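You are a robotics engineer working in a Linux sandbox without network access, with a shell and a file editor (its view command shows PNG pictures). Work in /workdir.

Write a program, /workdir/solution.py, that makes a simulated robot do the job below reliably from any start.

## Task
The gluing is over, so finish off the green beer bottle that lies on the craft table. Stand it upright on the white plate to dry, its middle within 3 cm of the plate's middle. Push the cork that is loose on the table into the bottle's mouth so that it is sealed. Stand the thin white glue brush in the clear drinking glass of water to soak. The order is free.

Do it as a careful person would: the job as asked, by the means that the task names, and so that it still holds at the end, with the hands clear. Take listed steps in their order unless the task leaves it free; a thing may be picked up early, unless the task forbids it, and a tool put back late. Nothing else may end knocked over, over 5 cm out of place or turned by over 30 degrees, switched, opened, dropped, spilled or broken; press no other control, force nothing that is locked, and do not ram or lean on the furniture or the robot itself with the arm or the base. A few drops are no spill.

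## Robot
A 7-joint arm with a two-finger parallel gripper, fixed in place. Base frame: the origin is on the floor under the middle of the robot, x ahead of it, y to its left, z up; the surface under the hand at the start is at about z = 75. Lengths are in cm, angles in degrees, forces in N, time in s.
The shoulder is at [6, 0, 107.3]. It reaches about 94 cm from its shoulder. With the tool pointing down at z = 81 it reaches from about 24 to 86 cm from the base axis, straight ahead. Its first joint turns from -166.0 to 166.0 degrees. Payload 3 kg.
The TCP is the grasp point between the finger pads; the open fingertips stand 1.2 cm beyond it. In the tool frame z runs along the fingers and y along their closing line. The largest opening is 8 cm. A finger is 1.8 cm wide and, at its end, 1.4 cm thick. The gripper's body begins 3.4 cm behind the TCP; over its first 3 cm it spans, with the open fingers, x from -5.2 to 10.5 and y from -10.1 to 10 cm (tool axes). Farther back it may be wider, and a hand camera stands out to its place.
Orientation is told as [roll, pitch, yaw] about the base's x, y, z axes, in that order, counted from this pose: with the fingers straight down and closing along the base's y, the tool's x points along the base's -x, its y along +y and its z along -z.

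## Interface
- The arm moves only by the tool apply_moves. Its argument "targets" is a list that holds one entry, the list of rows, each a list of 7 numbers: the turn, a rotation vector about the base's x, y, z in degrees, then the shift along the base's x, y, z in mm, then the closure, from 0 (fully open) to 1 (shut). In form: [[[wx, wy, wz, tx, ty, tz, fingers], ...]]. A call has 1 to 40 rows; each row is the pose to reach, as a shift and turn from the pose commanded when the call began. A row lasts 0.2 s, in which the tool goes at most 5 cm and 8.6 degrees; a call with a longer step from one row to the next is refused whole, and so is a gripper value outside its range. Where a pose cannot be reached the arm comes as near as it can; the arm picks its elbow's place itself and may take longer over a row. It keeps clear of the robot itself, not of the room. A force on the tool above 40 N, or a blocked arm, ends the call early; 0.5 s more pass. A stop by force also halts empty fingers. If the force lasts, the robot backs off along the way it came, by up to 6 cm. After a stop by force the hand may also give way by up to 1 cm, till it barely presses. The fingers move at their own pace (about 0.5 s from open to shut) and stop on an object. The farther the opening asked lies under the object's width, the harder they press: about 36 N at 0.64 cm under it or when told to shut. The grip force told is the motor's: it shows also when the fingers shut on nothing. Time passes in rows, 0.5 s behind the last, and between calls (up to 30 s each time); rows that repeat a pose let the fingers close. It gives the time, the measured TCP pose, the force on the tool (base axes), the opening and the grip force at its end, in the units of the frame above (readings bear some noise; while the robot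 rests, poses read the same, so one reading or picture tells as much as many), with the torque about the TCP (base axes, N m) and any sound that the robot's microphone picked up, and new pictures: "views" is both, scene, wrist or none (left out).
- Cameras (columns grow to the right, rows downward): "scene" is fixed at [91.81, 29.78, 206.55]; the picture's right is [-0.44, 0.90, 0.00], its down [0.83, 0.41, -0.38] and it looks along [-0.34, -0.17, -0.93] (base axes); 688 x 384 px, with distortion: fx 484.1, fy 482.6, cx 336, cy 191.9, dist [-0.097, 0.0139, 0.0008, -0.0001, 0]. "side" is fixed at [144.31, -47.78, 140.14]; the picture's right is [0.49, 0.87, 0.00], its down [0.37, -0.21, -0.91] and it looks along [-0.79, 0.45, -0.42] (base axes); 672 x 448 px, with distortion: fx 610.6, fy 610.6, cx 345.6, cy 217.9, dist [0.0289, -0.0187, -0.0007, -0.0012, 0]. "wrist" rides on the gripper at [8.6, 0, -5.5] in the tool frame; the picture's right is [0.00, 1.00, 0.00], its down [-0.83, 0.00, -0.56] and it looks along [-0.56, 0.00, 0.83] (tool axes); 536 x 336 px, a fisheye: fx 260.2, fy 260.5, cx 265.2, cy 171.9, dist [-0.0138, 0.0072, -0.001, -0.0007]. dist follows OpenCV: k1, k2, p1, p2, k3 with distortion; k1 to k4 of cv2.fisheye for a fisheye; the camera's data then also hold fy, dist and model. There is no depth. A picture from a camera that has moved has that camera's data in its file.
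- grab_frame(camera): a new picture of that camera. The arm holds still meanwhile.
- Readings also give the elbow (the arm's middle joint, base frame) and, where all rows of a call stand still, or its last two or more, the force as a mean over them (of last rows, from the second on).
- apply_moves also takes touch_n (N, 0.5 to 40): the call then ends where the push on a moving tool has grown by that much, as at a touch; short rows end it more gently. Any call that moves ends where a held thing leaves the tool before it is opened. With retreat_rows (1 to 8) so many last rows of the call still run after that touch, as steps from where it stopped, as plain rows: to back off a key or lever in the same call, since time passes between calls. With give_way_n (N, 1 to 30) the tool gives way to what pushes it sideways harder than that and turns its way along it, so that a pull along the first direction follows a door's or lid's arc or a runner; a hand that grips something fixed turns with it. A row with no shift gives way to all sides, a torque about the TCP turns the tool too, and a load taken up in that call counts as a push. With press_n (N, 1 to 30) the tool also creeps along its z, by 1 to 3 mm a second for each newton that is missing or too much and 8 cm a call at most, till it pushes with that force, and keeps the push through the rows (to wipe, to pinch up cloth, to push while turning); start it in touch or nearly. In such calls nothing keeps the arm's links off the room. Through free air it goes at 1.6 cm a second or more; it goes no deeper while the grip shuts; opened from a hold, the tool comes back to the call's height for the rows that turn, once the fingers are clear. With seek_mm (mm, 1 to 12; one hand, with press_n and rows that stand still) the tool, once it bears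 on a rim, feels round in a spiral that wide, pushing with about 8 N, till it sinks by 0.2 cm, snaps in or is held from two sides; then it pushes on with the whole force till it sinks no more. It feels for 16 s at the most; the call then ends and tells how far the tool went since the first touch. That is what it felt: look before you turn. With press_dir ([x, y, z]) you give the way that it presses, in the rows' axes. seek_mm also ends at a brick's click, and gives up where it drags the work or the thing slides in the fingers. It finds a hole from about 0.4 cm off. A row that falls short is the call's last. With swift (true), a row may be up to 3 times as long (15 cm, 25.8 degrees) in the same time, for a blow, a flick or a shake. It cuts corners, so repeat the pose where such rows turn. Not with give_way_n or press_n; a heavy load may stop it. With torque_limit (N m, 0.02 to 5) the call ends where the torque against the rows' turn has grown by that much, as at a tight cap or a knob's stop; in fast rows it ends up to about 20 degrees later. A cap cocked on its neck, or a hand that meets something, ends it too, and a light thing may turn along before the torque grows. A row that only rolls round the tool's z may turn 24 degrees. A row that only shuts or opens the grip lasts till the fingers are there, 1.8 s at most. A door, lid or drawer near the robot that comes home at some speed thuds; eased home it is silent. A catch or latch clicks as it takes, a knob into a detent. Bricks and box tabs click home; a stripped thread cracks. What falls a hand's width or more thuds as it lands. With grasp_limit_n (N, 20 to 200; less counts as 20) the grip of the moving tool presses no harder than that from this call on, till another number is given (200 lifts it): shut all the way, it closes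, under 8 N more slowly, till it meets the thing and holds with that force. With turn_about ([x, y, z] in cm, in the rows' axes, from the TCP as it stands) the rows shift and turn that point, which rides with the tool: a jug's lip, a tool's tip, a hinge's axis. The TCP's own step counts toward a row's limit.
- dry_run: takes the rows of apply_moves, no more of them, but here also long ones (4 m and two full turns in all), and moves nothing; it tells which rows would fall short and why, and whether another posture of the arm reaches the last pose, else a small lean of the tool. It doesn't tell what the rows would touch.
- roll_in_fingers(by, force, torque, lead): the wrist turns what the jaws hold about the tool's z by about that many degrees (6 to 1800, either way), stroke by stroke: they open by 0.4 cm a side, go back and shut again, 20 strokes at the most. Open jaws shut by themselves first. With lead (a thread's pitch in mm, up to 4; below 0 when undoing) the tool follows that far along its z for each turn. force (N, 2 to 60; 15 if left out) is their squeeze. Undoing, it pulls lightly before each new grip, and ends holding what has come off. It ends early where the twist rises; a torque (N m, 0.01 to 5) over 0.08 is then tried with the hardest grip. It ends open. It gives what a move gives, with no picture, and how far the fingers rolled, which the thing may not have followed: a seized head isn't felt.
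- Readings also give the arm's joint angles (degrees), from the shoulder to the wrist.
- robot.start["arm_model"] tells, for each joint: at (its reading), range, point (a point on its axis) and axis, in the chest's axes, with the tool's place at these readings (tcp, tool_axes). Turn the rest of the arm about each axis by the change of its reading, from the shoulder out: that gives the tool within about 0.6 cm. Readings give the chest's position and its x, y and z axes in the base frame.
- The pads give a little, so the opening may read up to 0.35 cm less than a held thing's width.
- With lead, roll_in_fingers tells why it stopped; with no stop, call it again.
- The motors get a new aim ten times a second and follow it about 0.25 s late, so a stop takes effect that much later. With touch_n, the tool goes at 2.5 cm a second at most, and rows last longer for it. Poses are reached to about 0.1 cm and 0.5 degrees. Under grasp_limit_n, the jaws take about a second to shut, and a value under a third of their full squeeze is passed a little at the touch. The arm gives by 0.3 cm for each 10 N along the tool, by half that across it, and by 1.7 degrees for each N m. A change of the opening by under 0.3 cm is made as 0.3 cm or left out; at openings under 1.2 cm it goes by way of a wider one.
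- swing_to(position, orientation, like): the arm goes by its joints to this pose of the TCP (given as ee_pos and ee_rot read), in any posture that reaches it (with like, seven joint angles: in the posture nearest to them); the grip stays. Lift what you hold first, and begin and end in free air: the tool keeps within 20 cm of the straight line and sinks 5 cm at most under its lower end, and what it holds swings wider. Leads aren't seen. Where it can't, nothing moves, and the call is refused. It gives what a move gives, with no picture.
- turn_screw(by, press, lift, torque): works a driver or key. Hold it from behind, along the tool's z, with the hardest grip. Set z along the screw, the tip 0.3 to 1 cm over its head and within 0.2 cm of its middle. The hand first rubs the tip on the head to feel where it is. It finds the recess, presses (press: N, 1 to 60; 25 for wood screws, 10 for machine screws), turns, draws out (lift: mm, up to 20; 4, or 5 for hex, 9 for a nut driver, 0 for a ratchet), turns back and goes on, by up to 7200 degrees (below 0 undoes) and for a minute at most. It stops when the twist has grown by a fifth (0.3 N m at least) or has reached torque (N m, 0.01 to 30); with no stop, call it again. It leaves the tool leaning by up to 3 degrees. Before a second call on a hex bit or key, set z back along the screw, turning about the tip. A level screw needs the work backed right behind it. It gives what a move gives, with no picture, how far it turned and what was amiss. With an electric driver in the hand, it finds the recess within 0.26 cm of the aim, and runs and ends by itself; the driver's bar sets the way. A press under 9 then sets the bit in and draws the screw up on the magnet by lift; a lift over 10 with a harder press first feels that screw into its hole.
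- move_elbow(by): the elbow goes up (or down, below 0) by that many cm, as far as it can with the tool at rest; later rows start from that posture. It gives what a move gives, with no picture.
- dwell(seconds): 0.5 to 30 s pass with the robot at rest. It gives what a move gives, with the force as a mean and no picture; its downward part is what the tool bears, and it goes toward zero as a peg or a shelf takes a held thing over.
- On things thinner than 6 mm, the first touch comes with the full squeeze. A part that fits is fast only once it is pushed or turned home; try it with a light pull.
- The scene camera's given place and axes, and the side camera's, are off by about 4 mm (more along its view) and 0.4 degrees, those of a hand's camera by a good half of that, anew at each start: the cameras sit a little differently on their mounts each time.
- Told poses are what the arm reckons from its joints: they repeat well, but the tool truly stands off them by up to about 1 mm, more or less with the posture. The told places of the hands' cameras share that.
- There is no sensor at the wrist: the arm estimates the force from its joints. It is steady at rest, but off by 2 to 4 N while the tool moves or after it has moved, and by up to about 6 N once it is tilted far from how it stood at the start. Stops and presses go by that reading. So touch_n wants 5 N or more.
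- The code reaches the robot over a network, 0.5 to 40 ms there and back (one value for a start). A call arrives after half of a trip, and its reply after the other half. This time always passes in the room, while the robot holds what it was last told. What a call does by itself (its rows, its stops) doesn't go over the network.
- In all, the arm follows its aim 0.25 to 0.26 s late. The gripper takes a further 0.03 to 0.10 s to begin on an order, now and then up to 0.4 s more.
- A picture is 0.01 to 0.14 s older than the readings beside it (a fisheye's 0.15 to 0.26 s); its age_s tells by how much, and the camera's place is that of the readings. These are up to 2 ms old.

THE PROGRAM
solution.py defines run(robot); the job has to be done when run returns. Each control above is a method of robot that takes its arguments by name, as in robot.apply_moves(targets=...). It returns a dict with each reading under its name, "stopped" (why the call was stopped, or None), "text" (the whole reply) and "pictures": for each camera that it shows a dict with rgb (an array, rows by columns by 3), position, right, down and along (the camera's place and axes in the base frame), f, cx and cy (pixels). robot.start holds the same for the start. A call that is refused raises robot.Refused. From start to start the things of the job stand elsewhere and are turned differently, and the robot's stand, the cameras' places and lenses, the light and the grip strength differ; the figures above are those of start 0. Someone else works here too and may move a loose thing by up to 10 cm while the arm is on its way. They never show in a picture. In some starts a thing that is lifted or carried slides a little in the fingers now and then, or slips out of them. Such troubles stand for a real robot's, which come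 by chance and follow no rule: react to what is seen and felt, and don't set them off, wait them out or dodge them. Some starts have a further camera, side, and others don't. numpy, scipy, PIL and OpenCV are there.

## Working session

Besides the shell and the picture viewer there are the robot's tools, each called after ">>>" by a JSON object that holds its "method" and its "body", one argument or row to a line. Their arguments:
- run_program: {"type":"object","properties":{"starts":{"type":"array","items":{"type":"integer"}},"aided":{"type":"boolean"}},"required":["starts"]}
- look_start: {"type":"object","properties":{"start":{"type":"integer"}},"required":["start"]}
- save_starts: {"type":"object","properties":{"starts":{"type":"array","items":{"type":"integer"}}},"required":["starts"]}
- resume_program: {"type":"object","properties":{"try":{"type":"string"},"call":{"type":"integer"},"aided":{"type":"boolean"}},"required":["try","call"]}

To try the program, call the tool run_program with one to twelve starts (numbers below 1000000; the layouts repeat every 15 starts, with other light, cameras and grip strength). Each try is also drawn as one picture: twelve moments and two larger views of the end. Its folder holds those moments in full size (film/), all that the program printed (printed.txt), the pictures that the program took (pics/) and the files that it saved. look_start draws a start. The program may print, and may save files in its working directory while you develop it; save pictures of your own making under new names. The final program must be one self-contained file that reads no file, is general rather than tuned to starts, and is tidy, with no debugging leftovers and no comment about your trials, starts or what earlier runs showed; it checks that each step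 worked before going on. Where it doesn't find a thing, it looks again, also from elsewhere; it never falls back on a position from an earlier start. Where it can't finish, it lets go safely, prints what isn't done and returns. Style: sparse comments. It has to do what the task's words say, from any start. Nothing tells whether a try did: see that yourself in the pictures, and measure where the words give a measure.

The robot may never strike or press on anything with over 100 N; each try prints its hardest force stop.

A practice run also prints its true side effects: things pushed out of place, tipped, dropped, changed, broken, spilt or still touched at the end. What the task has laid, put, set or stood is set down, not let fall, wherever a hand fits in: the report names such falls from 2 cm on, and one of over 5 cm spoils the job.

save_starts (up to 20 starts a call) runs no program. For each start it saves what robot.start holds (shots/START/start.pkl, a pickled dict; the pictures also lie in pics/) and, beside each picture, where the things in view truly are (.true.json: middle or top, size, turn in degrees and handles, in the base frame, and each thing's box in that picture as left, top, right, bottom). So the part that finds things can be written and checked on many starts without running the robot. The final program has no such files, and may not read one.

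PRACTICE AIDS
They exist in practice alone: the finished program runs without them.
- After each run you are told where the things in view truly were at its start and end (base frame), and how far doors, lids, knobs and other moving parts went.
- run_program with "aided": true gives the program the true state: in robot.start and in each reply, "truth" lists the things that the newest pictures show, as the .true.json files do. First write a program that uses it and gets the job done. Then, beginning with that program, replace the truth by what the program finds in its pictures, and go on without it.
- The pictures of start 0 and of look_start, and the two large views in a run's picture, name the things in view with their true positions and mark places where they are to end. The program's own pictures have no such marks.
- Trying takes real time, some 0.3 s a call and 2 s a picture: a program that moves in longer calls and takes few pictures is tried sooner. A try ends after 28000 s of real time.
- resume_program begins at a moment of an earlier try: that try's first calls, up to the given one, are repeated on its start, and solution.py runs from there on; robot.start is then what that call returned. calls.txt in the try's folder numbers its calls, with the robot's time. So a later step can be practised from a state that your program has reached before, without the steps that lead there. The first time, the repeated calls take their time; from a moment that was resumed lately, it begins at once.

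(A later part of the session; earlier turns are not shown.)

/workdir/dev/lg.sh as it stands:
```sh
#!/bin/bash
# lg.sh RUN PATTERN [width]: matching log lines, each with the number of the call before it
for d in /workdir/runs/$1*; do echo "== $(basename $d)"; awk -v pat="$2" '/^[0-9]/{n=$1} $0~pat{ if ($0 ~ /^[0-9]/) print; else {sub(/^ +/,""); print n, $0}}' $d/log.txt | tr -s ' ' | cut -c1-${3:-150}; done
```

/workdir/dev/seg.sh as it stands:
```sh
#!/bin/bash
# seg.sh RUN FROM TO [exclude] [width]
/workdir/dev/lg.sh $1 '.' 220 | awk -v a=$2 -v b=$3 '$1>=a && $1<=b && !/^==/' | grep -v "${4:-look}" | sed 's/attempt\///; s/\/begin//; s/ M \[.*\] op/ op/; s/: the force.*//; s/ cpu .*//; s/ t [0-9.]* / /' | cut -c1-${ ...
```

```bash
cd /workdir; cat src/30_view.py src/40_find.py
```

```text
# ---------------------------------------------------------------- pictures

def disc(radius):
    return cv2.getStructuringElement(cv2.MORPH_ELLIPSE, (2 * radius + 1, 2 * radius + 1))


def ramp(x, zero, one):
    return np.clip((x - zero) / (one - zero), 0, 1).astype(np.float32)


class View:
    """One picture with its camera, and colour cues measured against the table's wood."""

    def __init__(self, picture):
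        self.rgb = np.ascontiguousarray(picture["rgb"], np.uint8)
        self.eye = np.array(picture["position"], float)
        self.axes = Rotation.from_matrix([picture["right"], picture["down"], picture["along"]]).as_matrix()
        self.focal = np.array([picture["f"], picture.get("fy", picture["f"])])
        self.centre = np.array([picture["cx"], picture["cy"]])
        self.dist = np.r_[picture.get("dist", []), np.zeros(5)][:5]
        self.fisheye = picture.get("model") == "fisheye"
        rows, columns = np.indices(self.rgb.shape[:2])
        off_centre = np.hypot(columns - self.centre[0], rows - self.centre[1]) / self.focal[0]
        self.clear = (off_centre < (1.0 if self.fisheye else 9)).astype(np.float32)

    def project(self, points):
        x, y, z = np.moveaxis((points - self.eye) @ self.axes.T, -1, 0)
        d = self.dist
        if self.fisheye:
            r = np.hypot(x, y) + 1e-9
            t = np.arctan2(r, z).clip(0, 1.5)
            k = t * np.polyval([d[3], d[2], d[1], d[0], 1], t * t) / r
            return np.stack([x * k, y * k], -1) * self.focal + self.centre
        x, y = x / np.maximum(z, 1e-3), y / np.maximum(z, 1e-3)
        r2 = np.minimum(x * x + y * y, 2)
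        k = np.polyval([d[4], d[1], d[0], 1], r2) + (2 * d[2] * y + 2 * d[3] * x).clip(-0.1, 0.1)
        return np.stack([x * k + d[3] * r2, y * k + d[2] * r2], -1) * self.focal + self.centre

    def ray(self, pixel):
        def direction(xy):
            return unit(np.r_[xy, 1] @ self.axes)
        return direction(optimize.least_squares(lambda xy: self.project(self.eye + direction(xy)) - pixel,
                                                (pixel - self.centre) / self.focal).x)

    def read(self, cue, pixels):
        image = getattr(self, cue)
        at = [pixels[..., 1], pixels[..., 0]]
        if image.ndim == 3:
            return np.stack([ndimage.map_coordinates(plane, at, order=1) for plane in image], -1)
        return ndimage.map_coordinates(image, at, order=1)

    def hide(self, centres, radii):
        """Mark what lies behind these balls as unseen."""
        for centre, radius in zip(centres, radii):
            sight = unit(centre - self.eye)
            if sight @ self.axes[2] > 0.2:
                u = unit(np.cross(sight, self.axes[1]))
                ring = centre + radius * heading(np.arange(0, 360, 20.0))[:, :2] @ [u, np.cross(sight, u)]
                cv2.fillPoly(self.clear, [self.project(ring).clip(-5000, 5000).astype(np.int32)], 0)

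    @cached_property
    def colour(self):
        """Log brightness, redness and yellowness; all are zero on the bare table."""
        rgb = cv2.GaussianBlur(self.rgb.astype(np.float32), (0, 0), 0.6) + 8
        r, g, b = np.moveaxis(rgb, -1, 0)
        woody = (g > 100) & (r > 1.15 * g) & (r < 1.6 * g) & (b > 0.45 * g) & (b < 0.68 * g)
        wood = np.median(rgb[woody], 0) if woody.mean() > 0.03 else np.float32([240, 178, 103])
        r, g, b = np.moveaxis(np.log(rgb / wood), -1, 0)
        return np.stack([g, r - g, g - b])

    def patches(self, low, high, radius):
        colour = cv2.GaussianBlur(np.dstack(self.colour), (0, 0), 0.8)
        mask = ((colour > low) & (colour < high)).all(2)
        return cv2.morphologyEx(mask.astype(np.float32), cv2.MORPH_OPEN, disc(radius))

    @cached_property
    def wood(self):
        return self.patches([-0.7, -0.24, -0.14], [1, 0.16, 0.14], 4)

    @cached_property
    def floor(self):
        return self.patches([-1.9, 0.03, -0.42], [-0.6, 0.45, 0.08], 7)

    @cached_property
    def green(self):
        _, red, yellow = self.colour
        green = ramp(red - 0.4 * np.minimum(yellow, 0), -0.08, -0.4) * ramp(yellow, -0.65, -0.5)
        return cv2.morphologyEx(green, cv2.MORPH_CLOSE, disc(3))

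    @cached_property
    def pale(self):
        return ramp(self.colour[2], 0, -0.55) * ramp(self.colour[1], -0.6, -0.45)

    @cached_property
    def white(self):
        return self.pale * ramp(self.colour[0], -0.55, -0.1)

    @cached_property
    def brown(self):
        light, red, yellow = self.colour
        return (ramp(light, 0.3, 0.15) * ramp(light, -1.7, -1.3)
                * ramp(np.abs(red - 0.14), 0.32, 0.22) * ramp(np.abs(yellow - 0.08), 0.45, 0.33))

    @cached_property
    def speck(self):
        """Brown that is darker and redder than the few centimetres round it."""
        window = 2 * int(np.clip(2 * self.focal[0] / (self.eye[2] - TABLE), 12, 70)) + 1
        rgb = cv2.GaussianBlur(self.rgb.astype(np.float32), (0, 0), 0.6) + 8
        r, g, _ = np.moveaxis(np.log(rgb / (cv2.medianBlur(self.rgb, window) + 8.0)), -1, 0)
        return self.brown * ramp(g, -0.05, -0.4) * ramp(r - g, 0.02, 0.14)

    @cached_property
    def dark(self):
        return ramp(self.colour[0], 0.2, -1.2)

    @cached_property
    def ruddy(self):
        _, red, yellow = self.colour
        return ramp(red - 0.4 * yellow, -0.05, 0.25)

    @cached_property
    def pale_line(self):
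        return np.minimum(cv2.morphologyEx(self.pale, cv2.MORPH_TOPHAT, disc(8)), 0.5)

    @cached_property
    def dark_line(self):
        return ramp(cv2.morphologyEx(self.colour[0], cv2.MORPH_BLACKHAT, disc(3)), 0, 0.7)


def votes(views, cue, points):
    """In how many pictures the cue holds at these points."""
    total = 0.0
    for view in views:
        pixels = view.project(points)
        total = total + view.read("clear", pixels) * view.read(cue, pixels)
    return total


# Middles of the open finger pads as the hand's camera sees them, tool frame.
PADS = np.array([[0.0, -4.45, 0.27], [0.0, 4.45, 0.27]])


def locate_hand_camera(views, pose):
    """The camera's place in the tool frame, from where the pads show; None if they do not."""
    view = views[-1]
    bright = np.percentile([v.rgb.max(2) for v in views], 75, axis=0)
    _, _, stats, middles = cv2.connectedComponentsWithStats((bright < 0.52 * np.median(bright)).astype(np.uint8))
    lhs, rhs = np.zeros((3, 3)), np.zeros(3)
    for pad in PADS:
        miss = np.linalg.norm(middles - view.project(pose.p + pose.R @ pad), axis=1)
        miss[(stats[:, 4] < 1100) | (stats[:, 4] > 2200)] = np.inf
        if miss.min() > 30:
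            return None
        ray = view.ray(middles[miss.argmin()]) @ pose.R
        across = np.eye(3) - np.outer(ray, ray)
        lhs, rhs = lhs + across, rhs + across @ pad
    return np.linalg.solve(lhs, rhs)


# ---------------------------------------------------------------- finding things

class Thing(namedtuple("Thing", "foot axis score", defaults=(1.0,))):
    """A round thing: the middle of its foot, and the way from there to its head."""

    def at(self, t):
        return self.foot + t * self.axis

    def seen_from(self, pose):
        return Thing((self.foot - pose.p) @ pose.R, self.axis @ pose.R, self.score)

    def carried_to(self, pose):
        return Thing(pose.p + pose.R @ self.foot, pose.R @ self.axis, self.score)

    @property
    def upright(self):
        return self.axis[2] > 0.95


class Outline:
    """The visible edge of a round thing, and the cue that is higher inside each piece of it.

    Sides are (cue, points, t0, r0, t1, r1); rims are (cue, points, t, r, dr/dt, facing).
    Gaps are like sides, at places where no such edge may show.
    """
    CONTRAST = {"green": 0.6, "pale": 0.4, "white": 0.4, "dark": 0.4, "ruddy": 0.3, "dark_line": 0.5, "colour": 0.3}

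    def __init__(self, sides=(), rims=(), gaps=()):
        rows, cues = [], []
        for cue, n, t0, r0, t1, r1 in (*gaps, *sides):
            rows += [(t0 + k * (t1 - t0), r0 + k * (r1 - r0), (r1 - r0) / (t1 - t0), side, 0, 0)
                     for k in (np.arange(n) + 0.5) / n for side in (-1, 1)]
            cues += [cue] * 2 * n
        for cue, n, t, r, slope, facing in rims:
            rows += [(t, r, slope, 0, facing, 2 * np.pi * (k + 0.5) / n) for k in range(n)]
            cues += [cue] * n
        self.t, self.r, self.slope, self.side, self.facing, self.phase = np.array(rows).T
        self.cues = {cue: np.array(cues) == cue for cue in cues}
        self.in_gap = np.arange(len(rows)) < sum(2 * gap[1] for gap in gaps)

    def trace(self, eye, feet, axes):
        """Edge points, their outward normals and whether they show, for many placings at once."""
        axes, to_eye = axes[:, None], (eye - feet)[:, None]
        height = (to_eye * axes).sum(-1)
        across = to_eye - height[..., None] * axes
        distance, u = np.linalg.norm(across, axis=-1), unit(across)
        v = np.cross(axes, u)
        graze = (self.r + self.slope * (height - self.t)) / (distance + 1e-6)
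        on_side = self.side != 0
        phase = np.where(on_side, self.side * np.arccos(graze.clip(-1, 1)), self.phase)[..., None]
        radial = np.cos(phase) * u + np.sin(phase) * v
        points = feet[:, None] + self.t[:, None] * axes + self.r[:, None] * radial
        wall, cap, sight = radial - self.slope[:, None] * axes, self.facing[:, None] * axes, eye - points
        wall_seen, cap_seen = (wall * sight).sum(-1, keepdims=True), (cap * sight).sum(-1, keepdims=True)
        rim = (wall * cap_seen - cap * wall_seen) * np.sign(cap_seen - wall_seen)
        crease = self.cues.get("colour", False) & (self.facing > 0) & (wall_seen[..., 0] > 0)
        shown = np.where(on_side, np.abs(graze) < 0.9, ((wall_seen * cap_seen)[..., 0] < 0) | crease)
        return points, unit(np.where(on_side[:, None], wall, rim)), shown

    def match(self, views, feet, axes, slack):
        """How well each placing agrees with the pictures, up to 1."""
        total, count = 0.0, 0.15 * len(self.t)
        for view in views:
            points, normals, shown = self.trace(view.eye, feet, axes)
            pixel = np.linalg.norm(points - view.eye, axis=-1, keepdims=True) / view.focal[0]
            reach = np.hypot(slack, 1.3 * pixel)
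            inner = view.project(points - np.minimum(reach, self.r[:, None]) * normals)
            outer = view.project(points + reach * normals)
            weight = shown * view.read("clear", inner) * view.read("clear", outer)
            count = count + weight @ ~self.in_gap
            for cue, part in self.cues.items():
                inside, outside = view.read(cue, inner[:, part]), view.read(cue, outer[:, part])
                if cue == "colour":
                    step = np.linalg.norm((inside - outside) * [1, 2.5, 1.5], axis=-1)
                    step = step * view.read("brown", inner[:, part])
                elif cue == "dark_line":
                    step = view.read(cue, view.project(points[:, part])) - (inside + outside) / 4
                else:
                    step = inside - outside
                step = np.where(self.in_gap[part], -np.maximum(step, 0), step)
                total = total + (weight[:, part] * np.tanh(step / self.CONTRAST[cue])).sum(1)
        return total / count

    def fit(self, views, thing, shifts, turns=(), span=1.0, fine=0.03, pull=0.0, pivot=None):
        """Slide and turn a thing, along and about the given axes, till its edge fits the pictures."""
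        rng = np.random.default_rng(0)
        pivot = self.t.mean() if pivot is None else pivot
        shifts, turns = np.reshape(shifts, (-1, 3)), np.reshape(turns, (-1, 3)) / max(*np.abs(self.t - pivot), 1)

        def placings(x):
            axes = Rotation.from_rotvec(x[:, len(shifts):] @ turns).apply(thing.axis)
            return thing.at(pivot) + x[:, :len(shifts)] @ shifts - pivot * axes, axes

        best, spread = np.zeros(len(shifts) + len(turns)), span
        while spread > fine:
            steps = rng.normal(size=(12 * len(best), len(best))) * spread
            x = best + np.r_[steps, -steps, 0 * steps[:1]]
            score = self.match(views, *placings(x), spread * 0.7) - pull * (x * x).sum(1)
            best, spread = x[np.argsort(score)[-4:]].mean(0), spread * 0.72
        feet, axes = placings(best[None])
        return Thing(feet[0], axes[0], float(self.match(views, feet, axes, 0.08 * self.r.mean())[0]))


BOTTLE_LENGTH, BOTTLE_RADIUS, CORKED_LENGTH = 27.8, 3.75, 29.1
BRUSH_LENGTH, BRUSH_RADIUS = 18.3, 0.4
CORK_LENGTH, CORK_RADIUS = 3.2, 0.92
GLASS_HEIGHT, GLASS_RADIUS, GLASS_FLOOR = 10.0, 3.4, 0.9
PLATE_HEIGHT, PLATE_RADIUS, PLATE_FLOOR = 2.2, 11.65, 0.35

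SHOULDERS = [("green", 3, 16.5, 3.2, 19.5, 2.0), ("green", 2, 19.5, 2.0, 22.2, 1.65),
             ("green", 3, 22.5, 1.9, 25.4, 1.5), ("green", 2, 26, 0.85, BOTTLE_LENGTH, 0.9)]
BOTTLE = Outline([("green", 9, 1, 3.2, 16, 3.25), *SHOULDERS],
                 [("green", 14, 0.8, 3.1, 0, -1), ("green", 8, BOTTLE_LENGTH, 0.92, 0, 1)])
BOTTLE_TOP = Outline([("green", 3, 12, 3.25, 16, 3.25), *SHOULDERS], [("green", 8, BOTTLE_LENGTH, 0.92, 0, 1)])
HELD_BOTTLE = Outline([("green", 12, 15.5, 3.47, 17.5, 2.89), ("green", 6, 17.5, 2.87, 18.5, 2.37),
                       ("green", 6, 18.5, 2.37, 19.5, 2.06), ("green", 12, 19.5, 2.05, 22, 1.59)])
NECK = Outline([("green", 6, 22.5, 1.9, 25.4, 1.5), ("green", 5, 26.3, 0.85, BOTTLE_LENGTH, 0.9)],
               [("green", 24, BOTTLE_LENGTH, 0.95, 0, 1)])
CORKED_NECK = Outline([("green", 6, 22.5, 1.9, 25.4, 1.5), ("colour", 6, 27.9, 0.96, 29, 1.06)],
                      [("colour", 24, CORKED_LENGTH, 1.04, 0.1, 1)])
BRUSH = Outline([("dark", 5, 0.5, 0.3, 4.6, 0.3), ("white", 5, 4.9, 0.33, 10, 0.4),
                 ("white", 8, 10, 0.4, BRUSH_LENGTH, 0.18)],
                gaps=[("white", 2, 2.8, 0.3, 4.6, 0.3), ("white", 3, 18.5, 0.2, 21.5, 0.2), ("dark", 2, -2.2, 0.3, -0.2, 0.3)])
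CORK_HUE = Outline([("ruddy", 6, 0, 0.75, CORK_LENGTH, 1.07)],
                   [("ruddy", 12, 0, 0.73, 0.1, -1), ("ruddy", 16, CORK_LENGTH, 1.05, 0.1, 1)])
CORK = Outline([("colour", 12, 0.1, 0.76, 3.1, 1.06)],
               [("colour", 20, 0, 0.72, 0.1, -1), ("colour", 24, CORK_LENGTH, 1.04, 0.1, 1)])
GLASS = Outline(rims=[("dark_line", 48, GLASS_HEIGHT, GLASS_RADIUS, 50, 1)])
PLATE = Outline(rims=[("pale", 48, PLATE_HEIGHT, PLATE_RADIUS, 50, 1)])
LEVEL = np.eye(3)[:2]


class Search:
    """Looks for the things of the job in some pictures, within a box on the table."""
    CELL = 0.33
    LEAST = {"plate": 0.68, "glass": 0.35, "bottle": 0.25, "brush": 0.3, "cork": 0.35}

    def __init__(self, views, low, high):
        self.views = views
        x, y = (np.arange(low[i], high[i], self.CELL) for i in (0, 1))
        self.grid = np.stack(np.meshgrid(x, y, [TABLE], indexing="ij"), -1)[:, :, 0]

    @classmethod
    def around(cls, views, p, radius):
        return cls(views, p - radius, p + radius)

    def plan(self, cue, height):
        """The cue, averaged over the pictures, on a level plane above the table."""
        total, count = 0.0, 0.0
        for view in self.views:
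            pixels = view.project(self.grid + height * UP)
            weight = view.read("clear", pixels) * (1.0 if view.fisheye else 0.5)
            total, count = total + weight * view.read(cue, pixels), count + weight
        usual = np.median(total[count > 0.1] / count[count > 0.1]) if (count > 0.1).any() else 0
        return ((total + 0.3 * usual) / (count + 0.3)).astype(np.float32)

    def ground(self, cue):
        """How much of the cue lies round each place."""
        return cv2.GaussianBlur(self.plan(cue, 0), (0, 0), 2.5 / self.CELL)

    def peaks(self, response, count, apart):
        response[level_gap(self.grid, SHOULDER) > REACH] = -1
        for _ in range(count):
            cell = np.unravel_index(response.argmax(), response.shape)
            yield cell
            response[level_gap(self.grid, self.grid[cell]) < apart] = -1

    def spots(self, plan, pattern, size, count, weight, yaws=(0.0,)):
        """Best places and yaws for pattern(along, across), which gives inside and outside masks."""
        k = np.arange(-int(size / self.CELL), int(size / self.CELL) + 1) * self.CELL
        offsets = np.stack(np.meshgrid(k, k, indexing="ij"), -1)
        responses = []
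        for yaw in yaws:
            inside, outside = pattern(offsets @ heading(yaw)[:2], offsets @ heading(yaw + 90)[:2])
            responses.append(cv2.filter2D(plan, -1, inside / inside.sum() - outside / outside.sum()))
        response, which = np.max(responses, 0) * weight, np.argmax(responses, 0)
        return [(self.grid[cell], yaws[which[cell]]) for cell in self.peaks(response, count, 0.7 * size)]

    def round_spots(self, plan, inner, outer, border, count, weight=1.0):
        def ring(a, b):
            r = np.hypot(a, b)
            return (r >= inner) & (r < outer), (r > outer + 0.3) & (r < outer + border)
        return [p for p, _ in self.spots(plan, ring, outer + border, count, weight)]

    def long_spots(self, plan, length, width, count, weight=1.0):
        def bar(a, b):
            within = np.abs(a) < length / 2
            return within & (np.abs(b) < width / 2), within & (np.abs(np.abs(b) - width / 2 - 1) < 0.5)
        for p, yaw in self.spots(plan, bar, np.hypot(length, width + 3) / 2, count, weight, np.arange(0, 180, 4.0)):
            yield p, heading(yaw)
            yield p, -heading(yaw)

    def facing(self, p):
        """The nearest pictures that show this place."""
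        near = p + np.r_[[0 * UP], 5 * LEVEL, -5 * LEVEL]
        views = [v for v in self.views if v.read("clear", v.project(near)).sum() > 1.5] or self.views
        return sorted(views, key=lambda v: np.linalg.norm(v.eye - p) / v.focal[0])[:5]

    def plate(self, guesses):
        spots = self.round_spots(self.plan("pale", PLATE_HEIGHT), 7, PLATE_RADIUS, 2, 2)
        for guess in guesses + [Thing(p, UP) for p in spots]:
            yield PLATE.fit(self.views, guess, LEVEL)

    def glass(self, guesses):
        spots = self.round_spots(self.plan("dark_line", GLASS_HEIGHT), GLASS_RADIUS - 0.25, GLASS_RADIUS + 0.25,
                                 1, 4, ramp(self.ground("wood"), 0.3, 0.6))
        for guess in guesses + [Thing(p, UP) for p in spots]:
            yield GLASS.fit(self.facing(guess.at(GLASS_HEIGHT)), guess, LEVEL, span=0.3)

    def bottle(self, guesses):
        lying = [Thing(p + BOTTLE_RADIUS * UP - 9.5 * axis, axis)
                 for p, axis in self.long_spots(self.plan("green", BOTTLE_RADIUS), 18, 6, 2)]
        standing = [Thing(p + PLATE_FLOOR * UP, UP) for p in self.round_spots(self.plan("green", 18), 0, 3, 2, 2)]
        for guess in guesses + lying + standing:
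            if guess.upright:
                yield BOTTLE_TOP.fit(self.facing(guess.at(18)), guess, LEVEL, span=1.5)
            else:
                yield BOTTLE.fit(self.facing(guess.at(10)), guess, LEVEL, UP, span=1.5)

    def brush(self, guesses):
        spots = self.long_spots(self.plan("pale_line", BRUSH_RADIUS), 15, 0.7, 3)
        for guess in guesses + [Thing(p + BRUSH_RADIUS * UP - 9.5 * axis, axis) for p, axis in spots]:
            yield BRUSH.fit(self.facing(guess.at(9)), guess, [4 * guess.axis, np.cross(guess.axis, UP)], UP, span=0.35)

    def cork_spots(self, count):
        """Brown specks that lie by themselves on the table or the plate."""
        specks = cv2.GaussianBlur(self.plan("speck", CORK_RADIUS), (0, 0), 1.5)
        beside = cv2.dilate(specks, disc(12) - np.pad(disc(8), 4), borderType=cv2.BORDER_REPLICATE)
        alone = (1.2 * specks - beside) * ramp(np.maximum(self.ground("wood"), self.ground("white")), 0.3, 0.7)
        alone *= ramp(votes(self.views, "clear", self.grid), 0.8, min(len(self.views), 3))
        return [self.grid[cell] for cell in self.peaks(alone, count, 4) if alone[cell] > 0.22]

    def cork(self, guesses):
        for p in self.cork_spots(3):
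            guesses = guesses + [Thing(p, UP), Thing(p + CORK_LENGTH * UP, -UP)]
            guesses += [Thing(p + CORK_RADIUS * UP - CORK_LENGTH / 2 * axis, axis)
                        for axis in unit(heading(np.arange(0, 360, 60.0)) + 0.1 * UP)]
        for guess in guesses:
            rough = CORK_HUE.fit(self.views, guess, LEVEL, UP, span=0.5, fine=0.12)
            yield CORK.fit(self.views, rough, LEVEL, UP, span=0.25, fine=0.02)

    def find(self, name, last=None, least=None):
        """The placings that fit well enough, best first; those like the last one are favoured."""
        def merit(thing):
            if last is None:
                return thing.score
            return thing.score - min(level_gap(thing.foot, last.foot) / 100, 0.1) + 0.06 * (thing.axis @ last.axis)
        things = getattr(self, name)([last] if last else [])
        return sorted((t for t in things if t.score > (least or self.LEAST[name])), key=merit, reverse=True)


def brush_in_glass(views, glass):
    """The best fit of a brush that leans across the glass."""
    way = heading(np.arange(0, 360, 8.0))
    feet, axes = glass.at(GLASS_FLOOR) - 2.4 * way, unit(UP + 0.56 * way)
    best = BRUSH.match(views, feet, axes, 0.4).argmax()
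    return BRUSH.fit(views, Thing(feet[best], axes[best]), LEVEL, LEVEL, span=0.3, pull=0.02)
```

```bash
cd /workdir; cat dev/debug.py; dev/seg.sh 012_start47 45 52 xxx 200
```

```text
# ======== debugging wrapper
import pickle, time, traceback, inspect as _insp
_LOG = []; _SHOTS = []; _T = {}
_N = {"plate": "plate", "glass": "rinsing glass", "bottle": "beer bottle", "brush": "glue brush", "cork": "bottle cork", "distant_cork": "bottle cork"}
_MID = {"plate": 0, "glass": 5, "bottle": 13.9, "brush": 9.15, "cork": 1.6, "distant_cork": 1.6}
np.set_printoptions(precision=2, suppress=True, linewidth=200)
def _log(*a): _LOG.append(' '.join(str(x) for x in a))
def _where(): return '/'.join(f.function for f in _insp.stack(0)[::-1] if 'self' in f.frame.f_locals and isinstance(f.frame.f_locals['self'], Job))
_S = dict(pose=None, held=None, inhand=None)
def _truth(d):
    if 'ee_pos' in d:
        _S['pose'] = Pose(np.array(d['ee_pos']), Rotation.from_euler("xyz", d["ee_rot"], degrees=True).as_matrix() @ FINGERS_DOWN)
        o = d['opening']
        _S['held'] = None if d['grip_force'] < 10 or o < .15 else 'glue brush' if o < 1.2 else 'bottle cork' if o < 4 else 'beer bottle'
        if not _S['held']: _S['inhand'] = None
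    for t in d.get('truth') or []:
        if 'centre' not in t and 'top' in t: t = dict(t, centre=t['top'])
        if 'centre' not in t or 'paint' in t['name']: continue
        old = _T.get(t['name'])
        if t['name'] == _S['held']:
            c = (t['centre'] - _S['pose'].p) @ _S['pose'].R
            if _S['inhand'] is None or np.linalg.norm(c - _S['inhand']) > .25:
                _log('   INHAND', t['name'], _S['inhand'], '->', c, 'tilt', t.get('tilt')); _S['inhand'] = c
        elif old and (np.linalg.norm((np.array(old['centre']) - t['centre'])[:2 if t['name'] == 'plate' else 3]) > 0.35):
            _log('   TRUTH', t['name'], old['centre'], '->', t['centre'], 'yaw', old.get('yaw'), t.get('yaw'), 'tilt', t.get('tilt'))
        _T[t['name']] = t
def _fill(r):
    d = dict(r.start); d.setdefault('arm_model', {'at': [4.73, -21.79, 0.76, 140.98, 0.29, 60.83, 5.26], 'range': [[-164.0, 164.0], [-99.0, 99.0], [-164.0, 164.0], [6.0, 174.0], [-164.0, 164.0], [-33.0, 179.0], [-209.0, 119.0]], 'point': [[6.0, 0.0, 0.0], [6.0, 0.0, 0.0], [-5.69, -0.97, 29.34], [1.93, -0.23, 32.4], [39.32, 3.27, 20.88], [39.32, 3.27, 20.88], [48.07, 4.08, 10.17]], 'axis': [[0.0, 0.0, 1.0], [-0.0824, 0.9966, 0.0], [-0.37, -0.0306, 0.9285], [-0.0947, 0.9955, -0.0049], [0.8693, 0.0803, -0.4877], [-0.0923, 0.9957, -0.0006], [-0.0004, -0.0006, -1.0]], 'slides': [False, False, False, False, False, False, False], 'tcp': [48.07, 4.07, 0.17], 'tool_axes': [[-1.0, -0.0006, 0.0004], [-0.0006, 1.0, -0.0006], [-0.0004, -0.0006, -1.0]]})
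    if 'wrist' not in (d.get('pictures') or {}) or 'scene' not in d['pictures']:
        d['pictures'] = {c: r.grab_frame(camera=c)['pictures'][c] for c in ('scene', 'wrist')}
    return d
class _Spy:
    def __init__(s, r): s.r = r; s.start = _fill(r); s.Refused = r.Refused; s.n = 0; s.time = 0; _truth(r.start)
    def __getattr__(s, name):
        def f(**k):
            s.n += 1
            try: d = getattr(s.r, name)(**k)
            except s.r.Refused as e: _log(s.n, name, 'REFUSED', e); raise
            if name != 'grab_frame':
                s.time = d['time']
                x = ''
                if name == 'swing_to': x = 'q %s dq %.0f' % (np.round(d['joint angles']).astype(int), np.abs(np.array(k['like']) - d['joint angles']).max())
                _log(s.n, name[:5], 't', d['time'], d['ee_pos'], np.round(d['ee_rot']).astype(int), 'F', d['ft_force'], 'M', np.array(d['wrist_torque']) @ _S['pose'].R, 'op', d['opening'], x, (d['stopped'] or '')[:60], *[l for l in d['text'].split('\n') if 'heard' in l])
            else: _log(s.n, 'look', k['camera'], _where())
            _truth(d); return d
        return f
_look = Arm.look
def _look2(self, *a, **k):
    v = _look(self, *a, **k)
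    _SHOTS.append(dict(view=v, n=self.robot.n, where=_where(), p=self.pose.p, R=self.pose.R, q=self.q, opening=self.opening, truth=dict(_T)))
    return v
Arm.look = _look2
_find = Search.find
def _find2(self, name, *a, **k):
    t0 = time.process_time(); r = _find(self, name, *a, **k)
    e = (r[0].at(_MID[name]) - _T[_N[name]]['centre']) if r and _N[name] in _T else None
    _log('   find', name, 'scores', [round(t.score, 2) for t in r[:3]], 'at', r and r[0].at(_MID[name]), r and r[0].axis, 'err', e, 'cpu %.1f' % (time.process_time() - t0))
    return r
Search.find = _find2
_fit = Outline.fit
def _fit2(self, views, thing, *a, **k):
    r = _fit(self, views, thing, *a, **k)
    if not isinstance(_insp.currentframe().f_back.f_locals.get('self'), Search):
        name = [n for n, o in globals().items() if o is self][0]; key = {'NECK': 'bottle', 'CORK_HUE': 'cork', 'CORKED_NECK': 'bottle', 'HELD_BOTTLE': 'bottle', 'BOTTLE_TOP': 'bottle'}.get(name, name.lower())
        e = (r.at(_MID[key]) - _T[_N[key]]['centre']) if key in _N and _N[key] in _T else None
        _log('   fit', name, 'score %.2f' % r.score, 'moved', r.foot - thing.foot, 'turned %.1f' % angle_between(r.axis, thing.axis), 'tilt %.1f' % angle_between(r.axis, UP), _T.get(_N.get(key), {}).get('tilt'), 'err', e)
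    return r
Outline.fit = _fit2
_plan = Arm.plan
def _plan2(self, ways, *a, **k):
    t0 = time.process_time(); ways = list(ways); poses, q = _plan(self, ways, *a, **k); g = []; qq = q[None]
    for i, P in enumerate(poses):
        qq, ok = self.model.solve(qq, P.p, P.R, 30); x = self.gaps(qq, i > 0)[0]; g.append('%.1f#%d/%.1f' % (x.min(), x.argmin() - len(self.tips()), self.model.strain(qq)[0]))
    _log('   plan', _where(), 'way', [(i, round(w.cost, 2)) for i, w in enumerate(ways) if w.poses is poses], 'gap/strain', *g, 'cpu %.1f' % (time.process_time() - t0))
    return poses, q
Arm.plan = _plan2
_run = run
def run(robot):
    spy = _Spy(robot); t0 = time.process_time()
    import builtins
    globals()['print'] = lambda *a: (builtins.print(spy.n, *a), _log('PRINT', *a))
    try: _run(spy)
    except Exception: print('CRASH', ' | '.join(l.strip() for l in traceback.format_exc().split('\n') if '^^' not in l)[-400:])
    C = {k: np.array(_T[n]['centre']) if n in _T else np.zeros(3) for k, n in _N.items()}
    _log('END bottle', C['bottle'] - C['plate'], 'cork', C['cork'] - C['bottle'], 'brush', C['brush'] - C['glass'])
    print('time', spy.time, 'cpu %.0f' % (time.process_time() - t0))
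    open('log.txt', 'w').write('\n'.join(_LOG) + '\n')
    for s in _SHOTS:
        v = s['view']; s['view'] = {k: getattr(v, k) for k in ('eye', 'axes', 'focal', 'centre', 'dist', 'fisheye')}
        s['view']['rgb'] = cv2.imencode('.png', v.rgb)[1]; s['view']['clear'] = cv2.imencode('.png', v.clear.astype(np.uint8))[1]
    pickle.dump(_SHOTS, open('shots.pkl', 'wb'))
45 swing [41.6, 18.51, 92.31] [ 0 0 -58] F [-1.3, -0.3, 2.4] op 7.99 q [ 8 -11 21 155 6 35 81] dq 0 
46 look wrist stand_bottle/pick/approach
46 find bottle scores [0.54, 0.53, 0.35] at [41.25 19.09 78.75] [-0.55 0.84 0. ] err [-0.15 0.09 0.05]
47 apply [41.79, 18.22, 84.71] [ 0 0 -57] F [-1.6, -1.0, 2.3] op 7.99 
48 apply [41.79, 18.31, 79.43] [ 0 0 -57] F [-2.0, -1.0, 2.3] op 7.99 
49 apply [41.74, 18.3, 79.41] [ 0 0 -57] F [-3.9, -0.9, 1.4] op 7.99 stopped in row 1
50 apply [41.7, 18.34, 87.34] [ 0 0 -57] F [-2.7, -0.5, 1.5] op 7.99 
50 PRINT stand_bottle: the fingers missed the bottle
51 look scene survey
51 plan survey way [(0, 0.0)] gap/strain 7.4#36/0.0
52 swing [43.74, 28.01, 111.03] [ 0 0 37] F [-3.0, -1.5, -0.4] op 7.99 q [ 18 -16 17 129 5 66 -4] dq 2 
```

```bash
cd /workdir; ls runs/012_start47; sed -n 45,52p runs/012_start47/calls.txt | cut -c1-400; grep -n "^49 " runs/012_start47/log.txt; cat runs/012_start47/printed.txt; echo; dev/seg.sh 012_start48 46 56 xxx 200
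```

```text
calls.txt
film
film.png
log.txt
pics
printed.txt
shots.pkl
solution.py
45 67.3 s swing_to
46 67.4 s grab_frame
47 69.1 s apply_moves
48 72.5 s apply_moves
49 73.2 s apply_moves
50 74.5 s apply_moves
51 74.5 s grab_frame
52 77.7 s swing_to
79:49 apply t 73.2 [41.74, 18.3, 79.41] [  0   0 -57] F [-3.9, -0.9, 1.4] M [-0.35 -0.23 -0.04] op 7.99  stopped in row 1: the force on the tool passed its limit at 
50 stand_bottle: the fingers missed the bottle
144 Done.
144 time 206.7 cpu 32

46 apply [54.33, 5.28, 101.19] [ 0 0 -33] F [0.4, 1.8, -0.5] op 7.96 
46 plan stand_bottle/pick/approach way [(0, -0.0)] gap/strain 6.9#19/0.0 4.5#19/0.0
47 swing [42.05, 23.03, 92.32] [ 0 0 -58] F [0.9, 1.3, 0.9] op 7.96 q [ 20 -6 13 150 2 35 89] dq 1 
48 look wrist stand_bottle/pick/approach
48 find bottle scores [0.59, 0.58, 0.58] at [41.43 23.98 78.75] [-0.53 0.85 0. ] err [ 0.03 -0.02 0.05]
49 apply [41.94, 23.23, 84.81] [ 0 0 -58] F [0.9, 1.5, -0.4] op 7.96 
50 apply [41.88, 23.25, 79.31] [ 0 0 -58] F [0.5, 1.8, 1.5] op 7.96 
51 apply [41.86, 23.23, 79.3] [ 0 0 -58] F [0.0, 1.6, 1.6] op 7.48 
51 INHAND beer bottle None -> [0.9 0.02 0.6 ] tilt 90
52 apply [41.9, 23.22, 86.31] [ 0 0 -58] F [-0.4, 1.4, 0.4] op 2.88 stopped in row 4: the held thing left the tool; the commande
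52 TRUTH beer bottle [41.4, 24.0, 78.7] -> [42.3, 25.4, 78.8] yaw -148.0 -147.0 tilt 90
52 TRUTH glue jar lid [37.8, 31.9, 75.7] -> [36.2, 34.3, 75.6] yaw 90.0 125.0 tilt 180
52 PRINT stand_bottle: it slipped out of the fingers
53 look scene survey
54 apply [41.92, 23.22, 86.31] [ 0 0 -58] F [-0.2, 1.3, 0.3] op 8.0 
54 plan survey way [(0, 0.0)] gap/strain 8.7#36/0.0
55 swing [42.19, 29.94, 111.04] [ 0 0 40] F [0.4, 0.6, -0.2] op 8.0 q [ 33 -15 6 129 2 66 -1] dq 2 
56 look wrist survey
```

```bash
cd /workdir; cat > solution.py <<'E'
import numpy as np
def run(robot):
    r = robot.apply_moves(targets=[[[0,0,0,0,0,0,1]]*4], views="wrist")
    print(r['text'][:600])
    r = robot.apply_moves(targets=[[[0,0,0,0,0,0,1]]*4])
    print(r['text'][:600])
E
```

```text
(no output)
```

>>> {"method": "resume_program", "body": {
  "try": "012_start47",
  "call": 48,
  "aided": true
}}

```text
start 47: the program ran to its end; ended at 75 s after 2 calls; force stops 1, the hardest at 40 N; side effects: bottle is still touched; picture: runs/013_start47/film.png
truly, at the start (base frame, cm): beer bottle middle [41.4, 19.0, 78.7], turned -148.0 degrees; plate top [64.6, 29.3, 75.3], turned 90.0 degrees; glue brush middle [49.3, 38.2, 75.4], turned -110.0 degrees; rinsing glass middle [64.4, -5.4, 80.0], turned 89.0 degrees; pink paint tube cap middle [36.5, 42.3, 84.5], turned 37.0 degrees; glue jar middle [37.8, 35.4, 79.7], turned 90.0 degrees; paint bottle cap middle [35.0, 43.7, 85.0], turned 60.0 degrees; paint bottle cap middle [33.9, 45.6, 86.2], turned 110.0 degrees; glue jar lid middle [37.8, 26.9, 75.7], turned 89.0 degrees; white paint tube cap middle [37.5, 45.9, 84.6], turned 108.0 degrees; purple paint tube cap middle [31.5, 43.6, 84.5], turned -67.0 degrees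; pink paint tube middle [36.2, 42.6, 80.0], turned 37.0 degrees; paint bottle middle [35.0, 43.7, 80.4], turned 60.0 degrees; white paint tube middle [37.0, 45.7, 80.1], turned 108.0 degrees; purple paint tube middle [32.1, 43.9, 80.1], turned -67.0 degrees; blue sand jar lid middle [35.0, -4.5, 82.6], turned 78.0 degrees
truly, at the end (base frame, cm): beer bottle middle [41.3, 19.0, 78.7], turned -148.0 degrees; plate top [64.6, 29.3, 75.3], turned 90.0 degrees; glue brush middle [63.6, -3.6, 83.6], turned -63.0 degrees; rinsing glass middle [64.4, -5.4, 80.0], turned 89.0 degrees; glue jar lid middle [37.8, 26.9, 75.7], turned 90.0 degrees; glue jar middle [37.8, 35.4, 79.7], turned 90.0 degrees; blue sand jar middle [35.0, -4.5, 78.9], turned 78.0 degrees; blue sand jar lid middle [35.0, -4.5, 82.6], turned 78.0 degrees; pink paint tube middle [36.2, 42.6, 80.0], turned 37.0 degrees; pink paint tube cap middle [36.5, 42.3, 84.5], turned 37.0 degrees; plate middle [64.6, 29.3, 76.1], turned 90.0 degrees; paint bottle middle [35.0, 43.7, 80.4], turned 60.0 degrees; paint bottle cap middle [35.0, 43.7, 85.0], turned 60.0 degrees; purple paint tube middle [32.1, 43.9, 80.1], turned -67.0 degrees; yellow sand jar middle [67.5, 8.5, 78.9], turned 82.0 degrees; flame tin middle [34.5, 44.9, 79.6], turned 90.0 degrees
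truly, parts that move: small spray bottle trigger turns from 0 (shut) to 20 (open) degrees: -0 at the start, -0 to -0 on the way, -0 at the end; banding wheel plate turns from 0 (shut) to 360 (open) degrees: -0 at the start, -0 to -0 on the way, -0 at the end; spares drawer slides from 0 (shut) to 95 (open) mm: 0 at the start, 0 to 0 on the way, 0 at the end; tubes drawer slides from 0 (shut) to 95 (open) mm: 0 at the start, 0 to 0 on the way, 0 at the end; sticks drawer slides from 0 (shut) to 95 (open) mm: 0 at the start, 0 to 0 on the way, 0 at the end; dial turns from 0 (shut) to 355 (open) degrees: 0 at the start, 0 to 0 on the way, 0 at the end; corks drawer slides from 0 (shut) to 95 (open) mm: 0 at the start, 0 to 0 on the way, 0 at the end
time: 73.2
ee_pos: [41.73, 18.32, 79.42]
ee_rot: [-0.4, 0.0, -57.2]
ft_force: [-3.9, -0.9, 1.4]
mean force: [-2.81, -1.24, 3.93]
wrist_torque: [0.0, -0.42, 0.04]
opening: 7.99
grip_force: 0.1
joint angles: [10.1, 14.3, 13.6, 154.0, -15.5, 12.9, 95.6]
elbow: [21.0, 4.6, 135.9]
joints allow a turn about the tool's z of: [80.0, -340.0]
chest position: [-0.0, 0.0, 107.28]
chest axes: [[1.0, 0.0, 0.0], [0.0, 1.0, 0.0], [0.0, 0.0, 1.0]]
stops so far: 1, the hardest at 40 N
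stopped in row 1: the force on the tool passed its limit at 40 N (the readings are from after the stop); the commanded pose is n
time: 74.7
ee_pos: [41.73, 18.31, 79.42]
ee_rot: [-0.4, 0.0, -57.3]
ft_force: [-3.8, -0.9, 1.7]
mean force: [-4.24, -0.93, 1.47]
wrist_torque: [0.12, -0.36, 0.09]
opening: 7.49
grip_force: 35.6
joint angles: [10.1, 14.3, 13.6, 154.0, -15.4, 12.9, 95.7]
elbow: [21.0, 4.6, 135.9]
joints allow a turn about the tool's z of: [80.0, -340.0]
chest position: [-0.0, 0.0, 107.28]
chest axes: [[1.0, 0.0, 0.0], [0.0, 1.0, 0.0], [0.0, 0.0, 1.0]]
stops so far: 1, the hardest at 40 N
```

```bash
cd /workdir; cat > solution.py <<'E'
import numpy as np
def run(robot):
    r = robot.apply_moves(targets=[[[0,0,0,0,0,0,1]]*4], grasp_limit_n=60)
    print(r['time'], r['ee_pos'], r['opening'], r['grip_force'], r['ft_force'], r['stopped'])
    r = robot.apply_moves(targets=[[[0,0,0,0,0,0,1]]*4])
    print(r['time'], r['ee_pos'], r['opening'], r['grip_force'], r['ft_force'], r['stopped'])
E
```

```text
(no output)
```

>>> {"method": "resume_program", "body": {
  "try": "012_start47",
  "call": 48
}}

```text
start 47: the program ran to its end; ended at 75 s after 2 calls; force stops 1, the hardest at 40 N; side effects: bottle is still touched; picture: runs/014_start47/film.png
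truly, at the start (base frame, cm): beer bottle middle [41.4, 19.0, 78.7], turned -148.0 degrees; plate top [64.6, 29.3, 75.3], turned 90.0 degrees; glue brush middle [49.3, 38.2, 75.4], turned -110.0 degrees; rinsing glass middle [64.4, -5.4, 80.0], turned 89.0 degrees; pink paint tube cap middle [36.5, 42.3, 84.5], turned 37.0 degrees; glue jar middle [37.8, 35.4, 79.7], turned 90.0 degrees; paint bottle cap middle [35.0, 43.7, 85.0], turned 60.0 degrees; paint bottle cap middle [33.9, 45.6, 86.2], turned 110.0 degrees; glue jar lid middle [37.8, 26.9, 75.7], turned 89.0 degrees; white paint tube cap middle [37.5, 45.9, 84.6], turned 108.0 degrees; purple paint tube cap middle [31.5, 43.6, 84.5], turned -67.0 degrees; pink paint tube middle [36.2, 42.6, 80.0], turned 37.0 degrees; paint bottle middle [35.0, 43.7, 80.4], turned 60.0 degrees; white paint tube middle [37.0, 45.7, 80.1], turned 108.0 degrees; purple paint tube middle [32.1, 43.9, 80.1], turned -67.0 degrees; blue sand jar lid middle [35.0, -4.5, 82.6], turned 78.0 degrees
truly, at the end (base frame, cm): beer bottle middle [41.3, 19.0, 78.7], turned -148.0 degrees; plate top [64.6, 29.3, 75.3], turned 90.0 degrees; glue brush middle [63.6, -3.6, 83.6], turned -63.0 degrees; rinsing glass middle [64.4, -5.4, 80.0], turned 89.0 degrees; glue jar lid middle [37.8, 26.9, 75.7], turned 90.0 degrees; glue jar middle [37.8, 35.4, 79.7], turned 90.0 degrees; blue sand jar middle [35.0, -4.5, 78.9], turned 78.0 degrees; blue sand jar lid middle [35.0, -4.5, 82.6], turned 78.0 degrees; pink paint tube middle [36.2, 42.6, 80.0], turned 37.0 degrees; pink paint tube cap middle [36.5, 42.3, 84.5], turned 37.0 degrees; plate middle [64.6, 29.3, 76.1], turned 90.0 degrees; paint bottle middle [35.0, 43.7, 80.4], turned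 60.0 degrees; paint bottle cap middle [35.0, 43.7, 85.0], turned 60.0 degrees; purple paint tube middle [32.1, 43.9, 80.1], turned -67.0 degrees; yellow sand jar middle [67.5, 8.5, 78.9], turned 82.0 degrees; flame tin middle [34.5, 44.9, 79.6], turned 90.0 degrees
73.2 [41.73, 18.32, 79.42] 7.99 0.1 [-3.9, -0.9, 1.4] stopped in row 1: the force on the tool passed its limit at 40 N (the readings are from after the stop); the commanded pose is now the measured one
74.7 [41.73, 18.31, 79.42] 7.49 35.7 [-4.2, -1.0, 1.4] None
```

```bash
cd /workdir; cat > solution.py <<'E'
import numpy as np
def run(robot):
    r = robot.apply_moves(targets=[[[0,0,0,0,0,0,1]]*4], grasp_limit_n=20)
    print(r['time'], r['ee_pos'], r['opening'], r['grip_force'], r['ft_force'], r['stopped'])
    r = robot.apply_moves(targets=[[[0,0,0,0,0,0,1]]*4], grasp_limit_n=200)
    print(r['time'], r['ee_pos'], r['opening'], r['grip_force'], r['ft_force'], r['stopped'])
E
```

```text
(no output)
```

>>> {"method": "resume_program", "body": {
  "try": "012_start47",
  "call": 48
}}

```text
start 47: the program ran to its end; ended at 75 s after 2 calls; force stops 0; side effects: bottle is still touched; picture: runs/015_start47/film.png
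truly, at the start (base frame, cm): beer bottle middle [41.4, 19.0, 78.7], turned -148.0 degrees; plate top [64.6, 29.3, 75.3], turned 90.0 degrees; glue brush middle [49.3, 38.2, 75.4], turned -110.0 degrees; rinsing glass middle [64.4, -5.4, 80.0], turned 89.0 degrees; pink paint tube cap middle [36.5, 42.3, 84.5], turned 37.0 degrees; glue jar middle [37.8, 35.4, 79.7], turned 90.0 degrees; paint bottle cap middle [35.0, 43.7, 85.0], turned 60.0 degrees; paint bottle cap middle [33.9, 45.6, 86.2], turned 110.0 degrees; glue jar lid middle [37.8, 26.9, 75.7], turned 89.0 degrees; white paint tube cap middle [37.5, 45.9, 84.6], turned 108.0 degrees; purple paint tube cap middle [31.5, 43.6, 84.5], turned -67.0 degrees; pink paint tube middle [36.2, 42.6, 80.0], turned 37.0 degrees; paint bottle middle [35.0, 43.7, 80.4], turned 60.0 degrees; white paint tube middle [37.0, 45.7, 80.1], turned 108.0 degrees; purple paint tube middle [32.1, 43.9, 80.1], turned -67.0 degrees; blue sand jar lid middle [35.0, -4.5, 82.6], turned 78.0 degrees
truly, at the end (base frame, cm): beer bottle middle [41.4, 19.0, 78.7], turned -148.0 degrees; plate top [64.6, 29.3, 75.3], turned 90.0 degrees; glue brush middle [63.6, -3.6, 83.6], turned -63.0 degrees; rinsing glass middle [64.4, -5.4, 80.0], turned 89.0 degrees; glue jar lid middle [37.8, 26.9, 75.7], turned 90.0 degrees; glue jar middle [37.8, 35.4, 79.7], turned 90.0 degrees; blue sand jar middle [35.0, -4.5, 78.9], turned 78.0 degrees; blue sand jar lid middle [35.0, -4.5, 82.6], turned 78.0 degrees; pink paint tube middle [36.2, 42.6, 80.0], turned 37.0 degrees; pink paint tube cap middle [36.5, 42.3, 84.5], turned 37.0 degrees; plate middle [64.6, 29.3, 76.1], turned 90.0 degrees; paint bottle middle [35.0, 43.7, 80.4], turned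 60.0 degrees; paint bottle cap middle [35.0, 43.7, 85.0], turned 60.0 degrees; purple paint tube middle [32.1, 43.9, 80.1], turned -67.0 degrees; flame tin middle [34.5, 44.9, 79.6], turned 90.0 degrees; yellow sand jar middle [67.5, 8.5, 78.9], turned 82.0 degrees
74.0 [41.8, 18.35, 79.41] 7.52 17.6 [-2.9, -1.6, 2.0] None
75.3 [41.79, 18.35, 79.41] 7.49 36.0 [-3.0, -1.7, 1.9] None
```

```bash
cd /workdir; dev/lg.sh 012_start48 'TRUTH|PRINT|INHAND' 170; dev/lg.sh 012_start46 'TRUTH|PRINT|INHAND|fit' 170
```

```text
== 012_start48
33 INHAND glue brush None -> [4.02 0.06 3.21] tilt 1
35 INHAND glue brush [4.02 0.06 3.21] -> [4.27 0.05 3.35] tilt 32
40 TRUTH glue brush [58.4, 3.2, 84.4] -> [58.2, 3.5, 83.6] yaw -40.0 -41.0 tilt 61
51 INHAND beer bottle None -> [0.9 0.02 0.6 ] tilt 90
52 TRUTH beer bottle [41.4, 24.0, 78.7] -> [42.3, 25.4, 78.8] yaw -148.0 -147.0 tilt 90
52 TRUTH glue jar lid [37.8, 31.9, 75.7] -> [36.2, 34.3, 75.6] yaw 90.0 125.0 tilt 180
52 PRINT stand_bottle: it slipped out of the fingers
79 INHAND beer bottle None -> [1.04 0. 0.53] tilt 90
90 TRUTH beer bottle [64.6, 34.0, 89.5] -> [64.3, 34.8, 89.3] yaw -103.0 -104.0 tilt 0
115 INHAND bottle cork None -> [0.3 0.01 1.43] tilt 1
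122 TRUTH bottle cork [64.3, 34.9, 103.5] -> [64.3, 34.8, 103.0] yaw 111.0 111.0 tilt 0
143 PRINT Done.
143 PRINT time 210.9 cpu 31
== 012_start46
25 fit BRUSH score 0.05 moved [-0.04 -0.43 -0.05] turned 0.9 tilt 28.6 1 err [ 12.11 -41.37 8.48]
32 INHAND glue brush None -> [3.95 0.05 3.09] tilt 1
40 TRUTH glue brush [62.7, -4.2, 84.7] -> [62.7, -4.0, 83.6] yaw -120.0 -118.0 tilt 61
46 fit BRUSH score 0.43 moved [-0.15 -0.15 0.15] turned 2.1 tilt 31.1 61 err [0.11 0.01 0.28]
52 INHAND beer bottle None -> [0.94 0.12 0.61] tilt 90
60 fit HELD_BOTTLE score 0.78 moved [-0.32 0.19 0.21] turned 1.8 tilt 1.8 1 err [-0.05 0.09 0.03]
77 fit NECK score 0.55 moved [0. 0.1 0. ] turned 0.0 tilt 0.0 0 err [-0.02 -0.05 -0.05]
88 fit CORK score 0.48 moved [ 0. -0.07 0. ] turned 0.0 tilt 0.0 0 err [-0.11 -0.06 0. ]
91 INHAND bottle cork None -> [0.05 0.03 1.3 ] tilt 2
95 fit CORK score 0.73 moved [-0.52 0.25 0.16] turned 13.8 tilt 13.8 2 err [-0.21 0.12 0.18]
95 fit NECK score 0.41 moved [0.15 0.03 0. ] turned 0.0 tilt 0.0 0 err [ 0.13 -0.02 -0.05]
101 fit CORK score 0.72 moved [ 0.36 -0.14 -0.05] turned 5.7 tilt 5.6 14 err [-0.01 0.06 0.03]
101 fit NECK score 0.44 moved [ 0.14 -0.06 0. ] turned 0.0 tilt 0.0 0 err [ 0.11 -0.11 -0.05]
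107 fit CORK score 0.74 moved [-0.27 0.13 0.1 ] turned 6.7 tilt 6.6 9 err [-0.12 0.09 0.04]
107 fit NECK score 0.44 moved [0.13 0.02 0. ] turned 0.0 tilt 0.0 0 err [ 0.11 -0.03 -0.05]
111 TRUTH bottle cork [64.6, 23.8, 103.5] -> [64.5, 23.8, 103.0] yaw 88.0 86.0 tilt 6
120 fit CORKED_NECK score 0.67 moved [-0.01 0.07 -0.1 ] turned 0.0 tilt 0.0 0 err [-0.04 0.02 -0.15]
124 fit BRUSH score 0.38 moved [-0.32 -0.21 0.13] turned 2.2 tilt 30.9 61 err [-0.1 -0.08 0.28]
132 fit CORKED_NECK score 0.67 moved [-0.07 0.07 0.08] turned 0.0 tilt 0.0 0 err [ 0. -0.07 -0.07]
132 PRINT Done.
132 PRINT time 191.0 cpu 27
```

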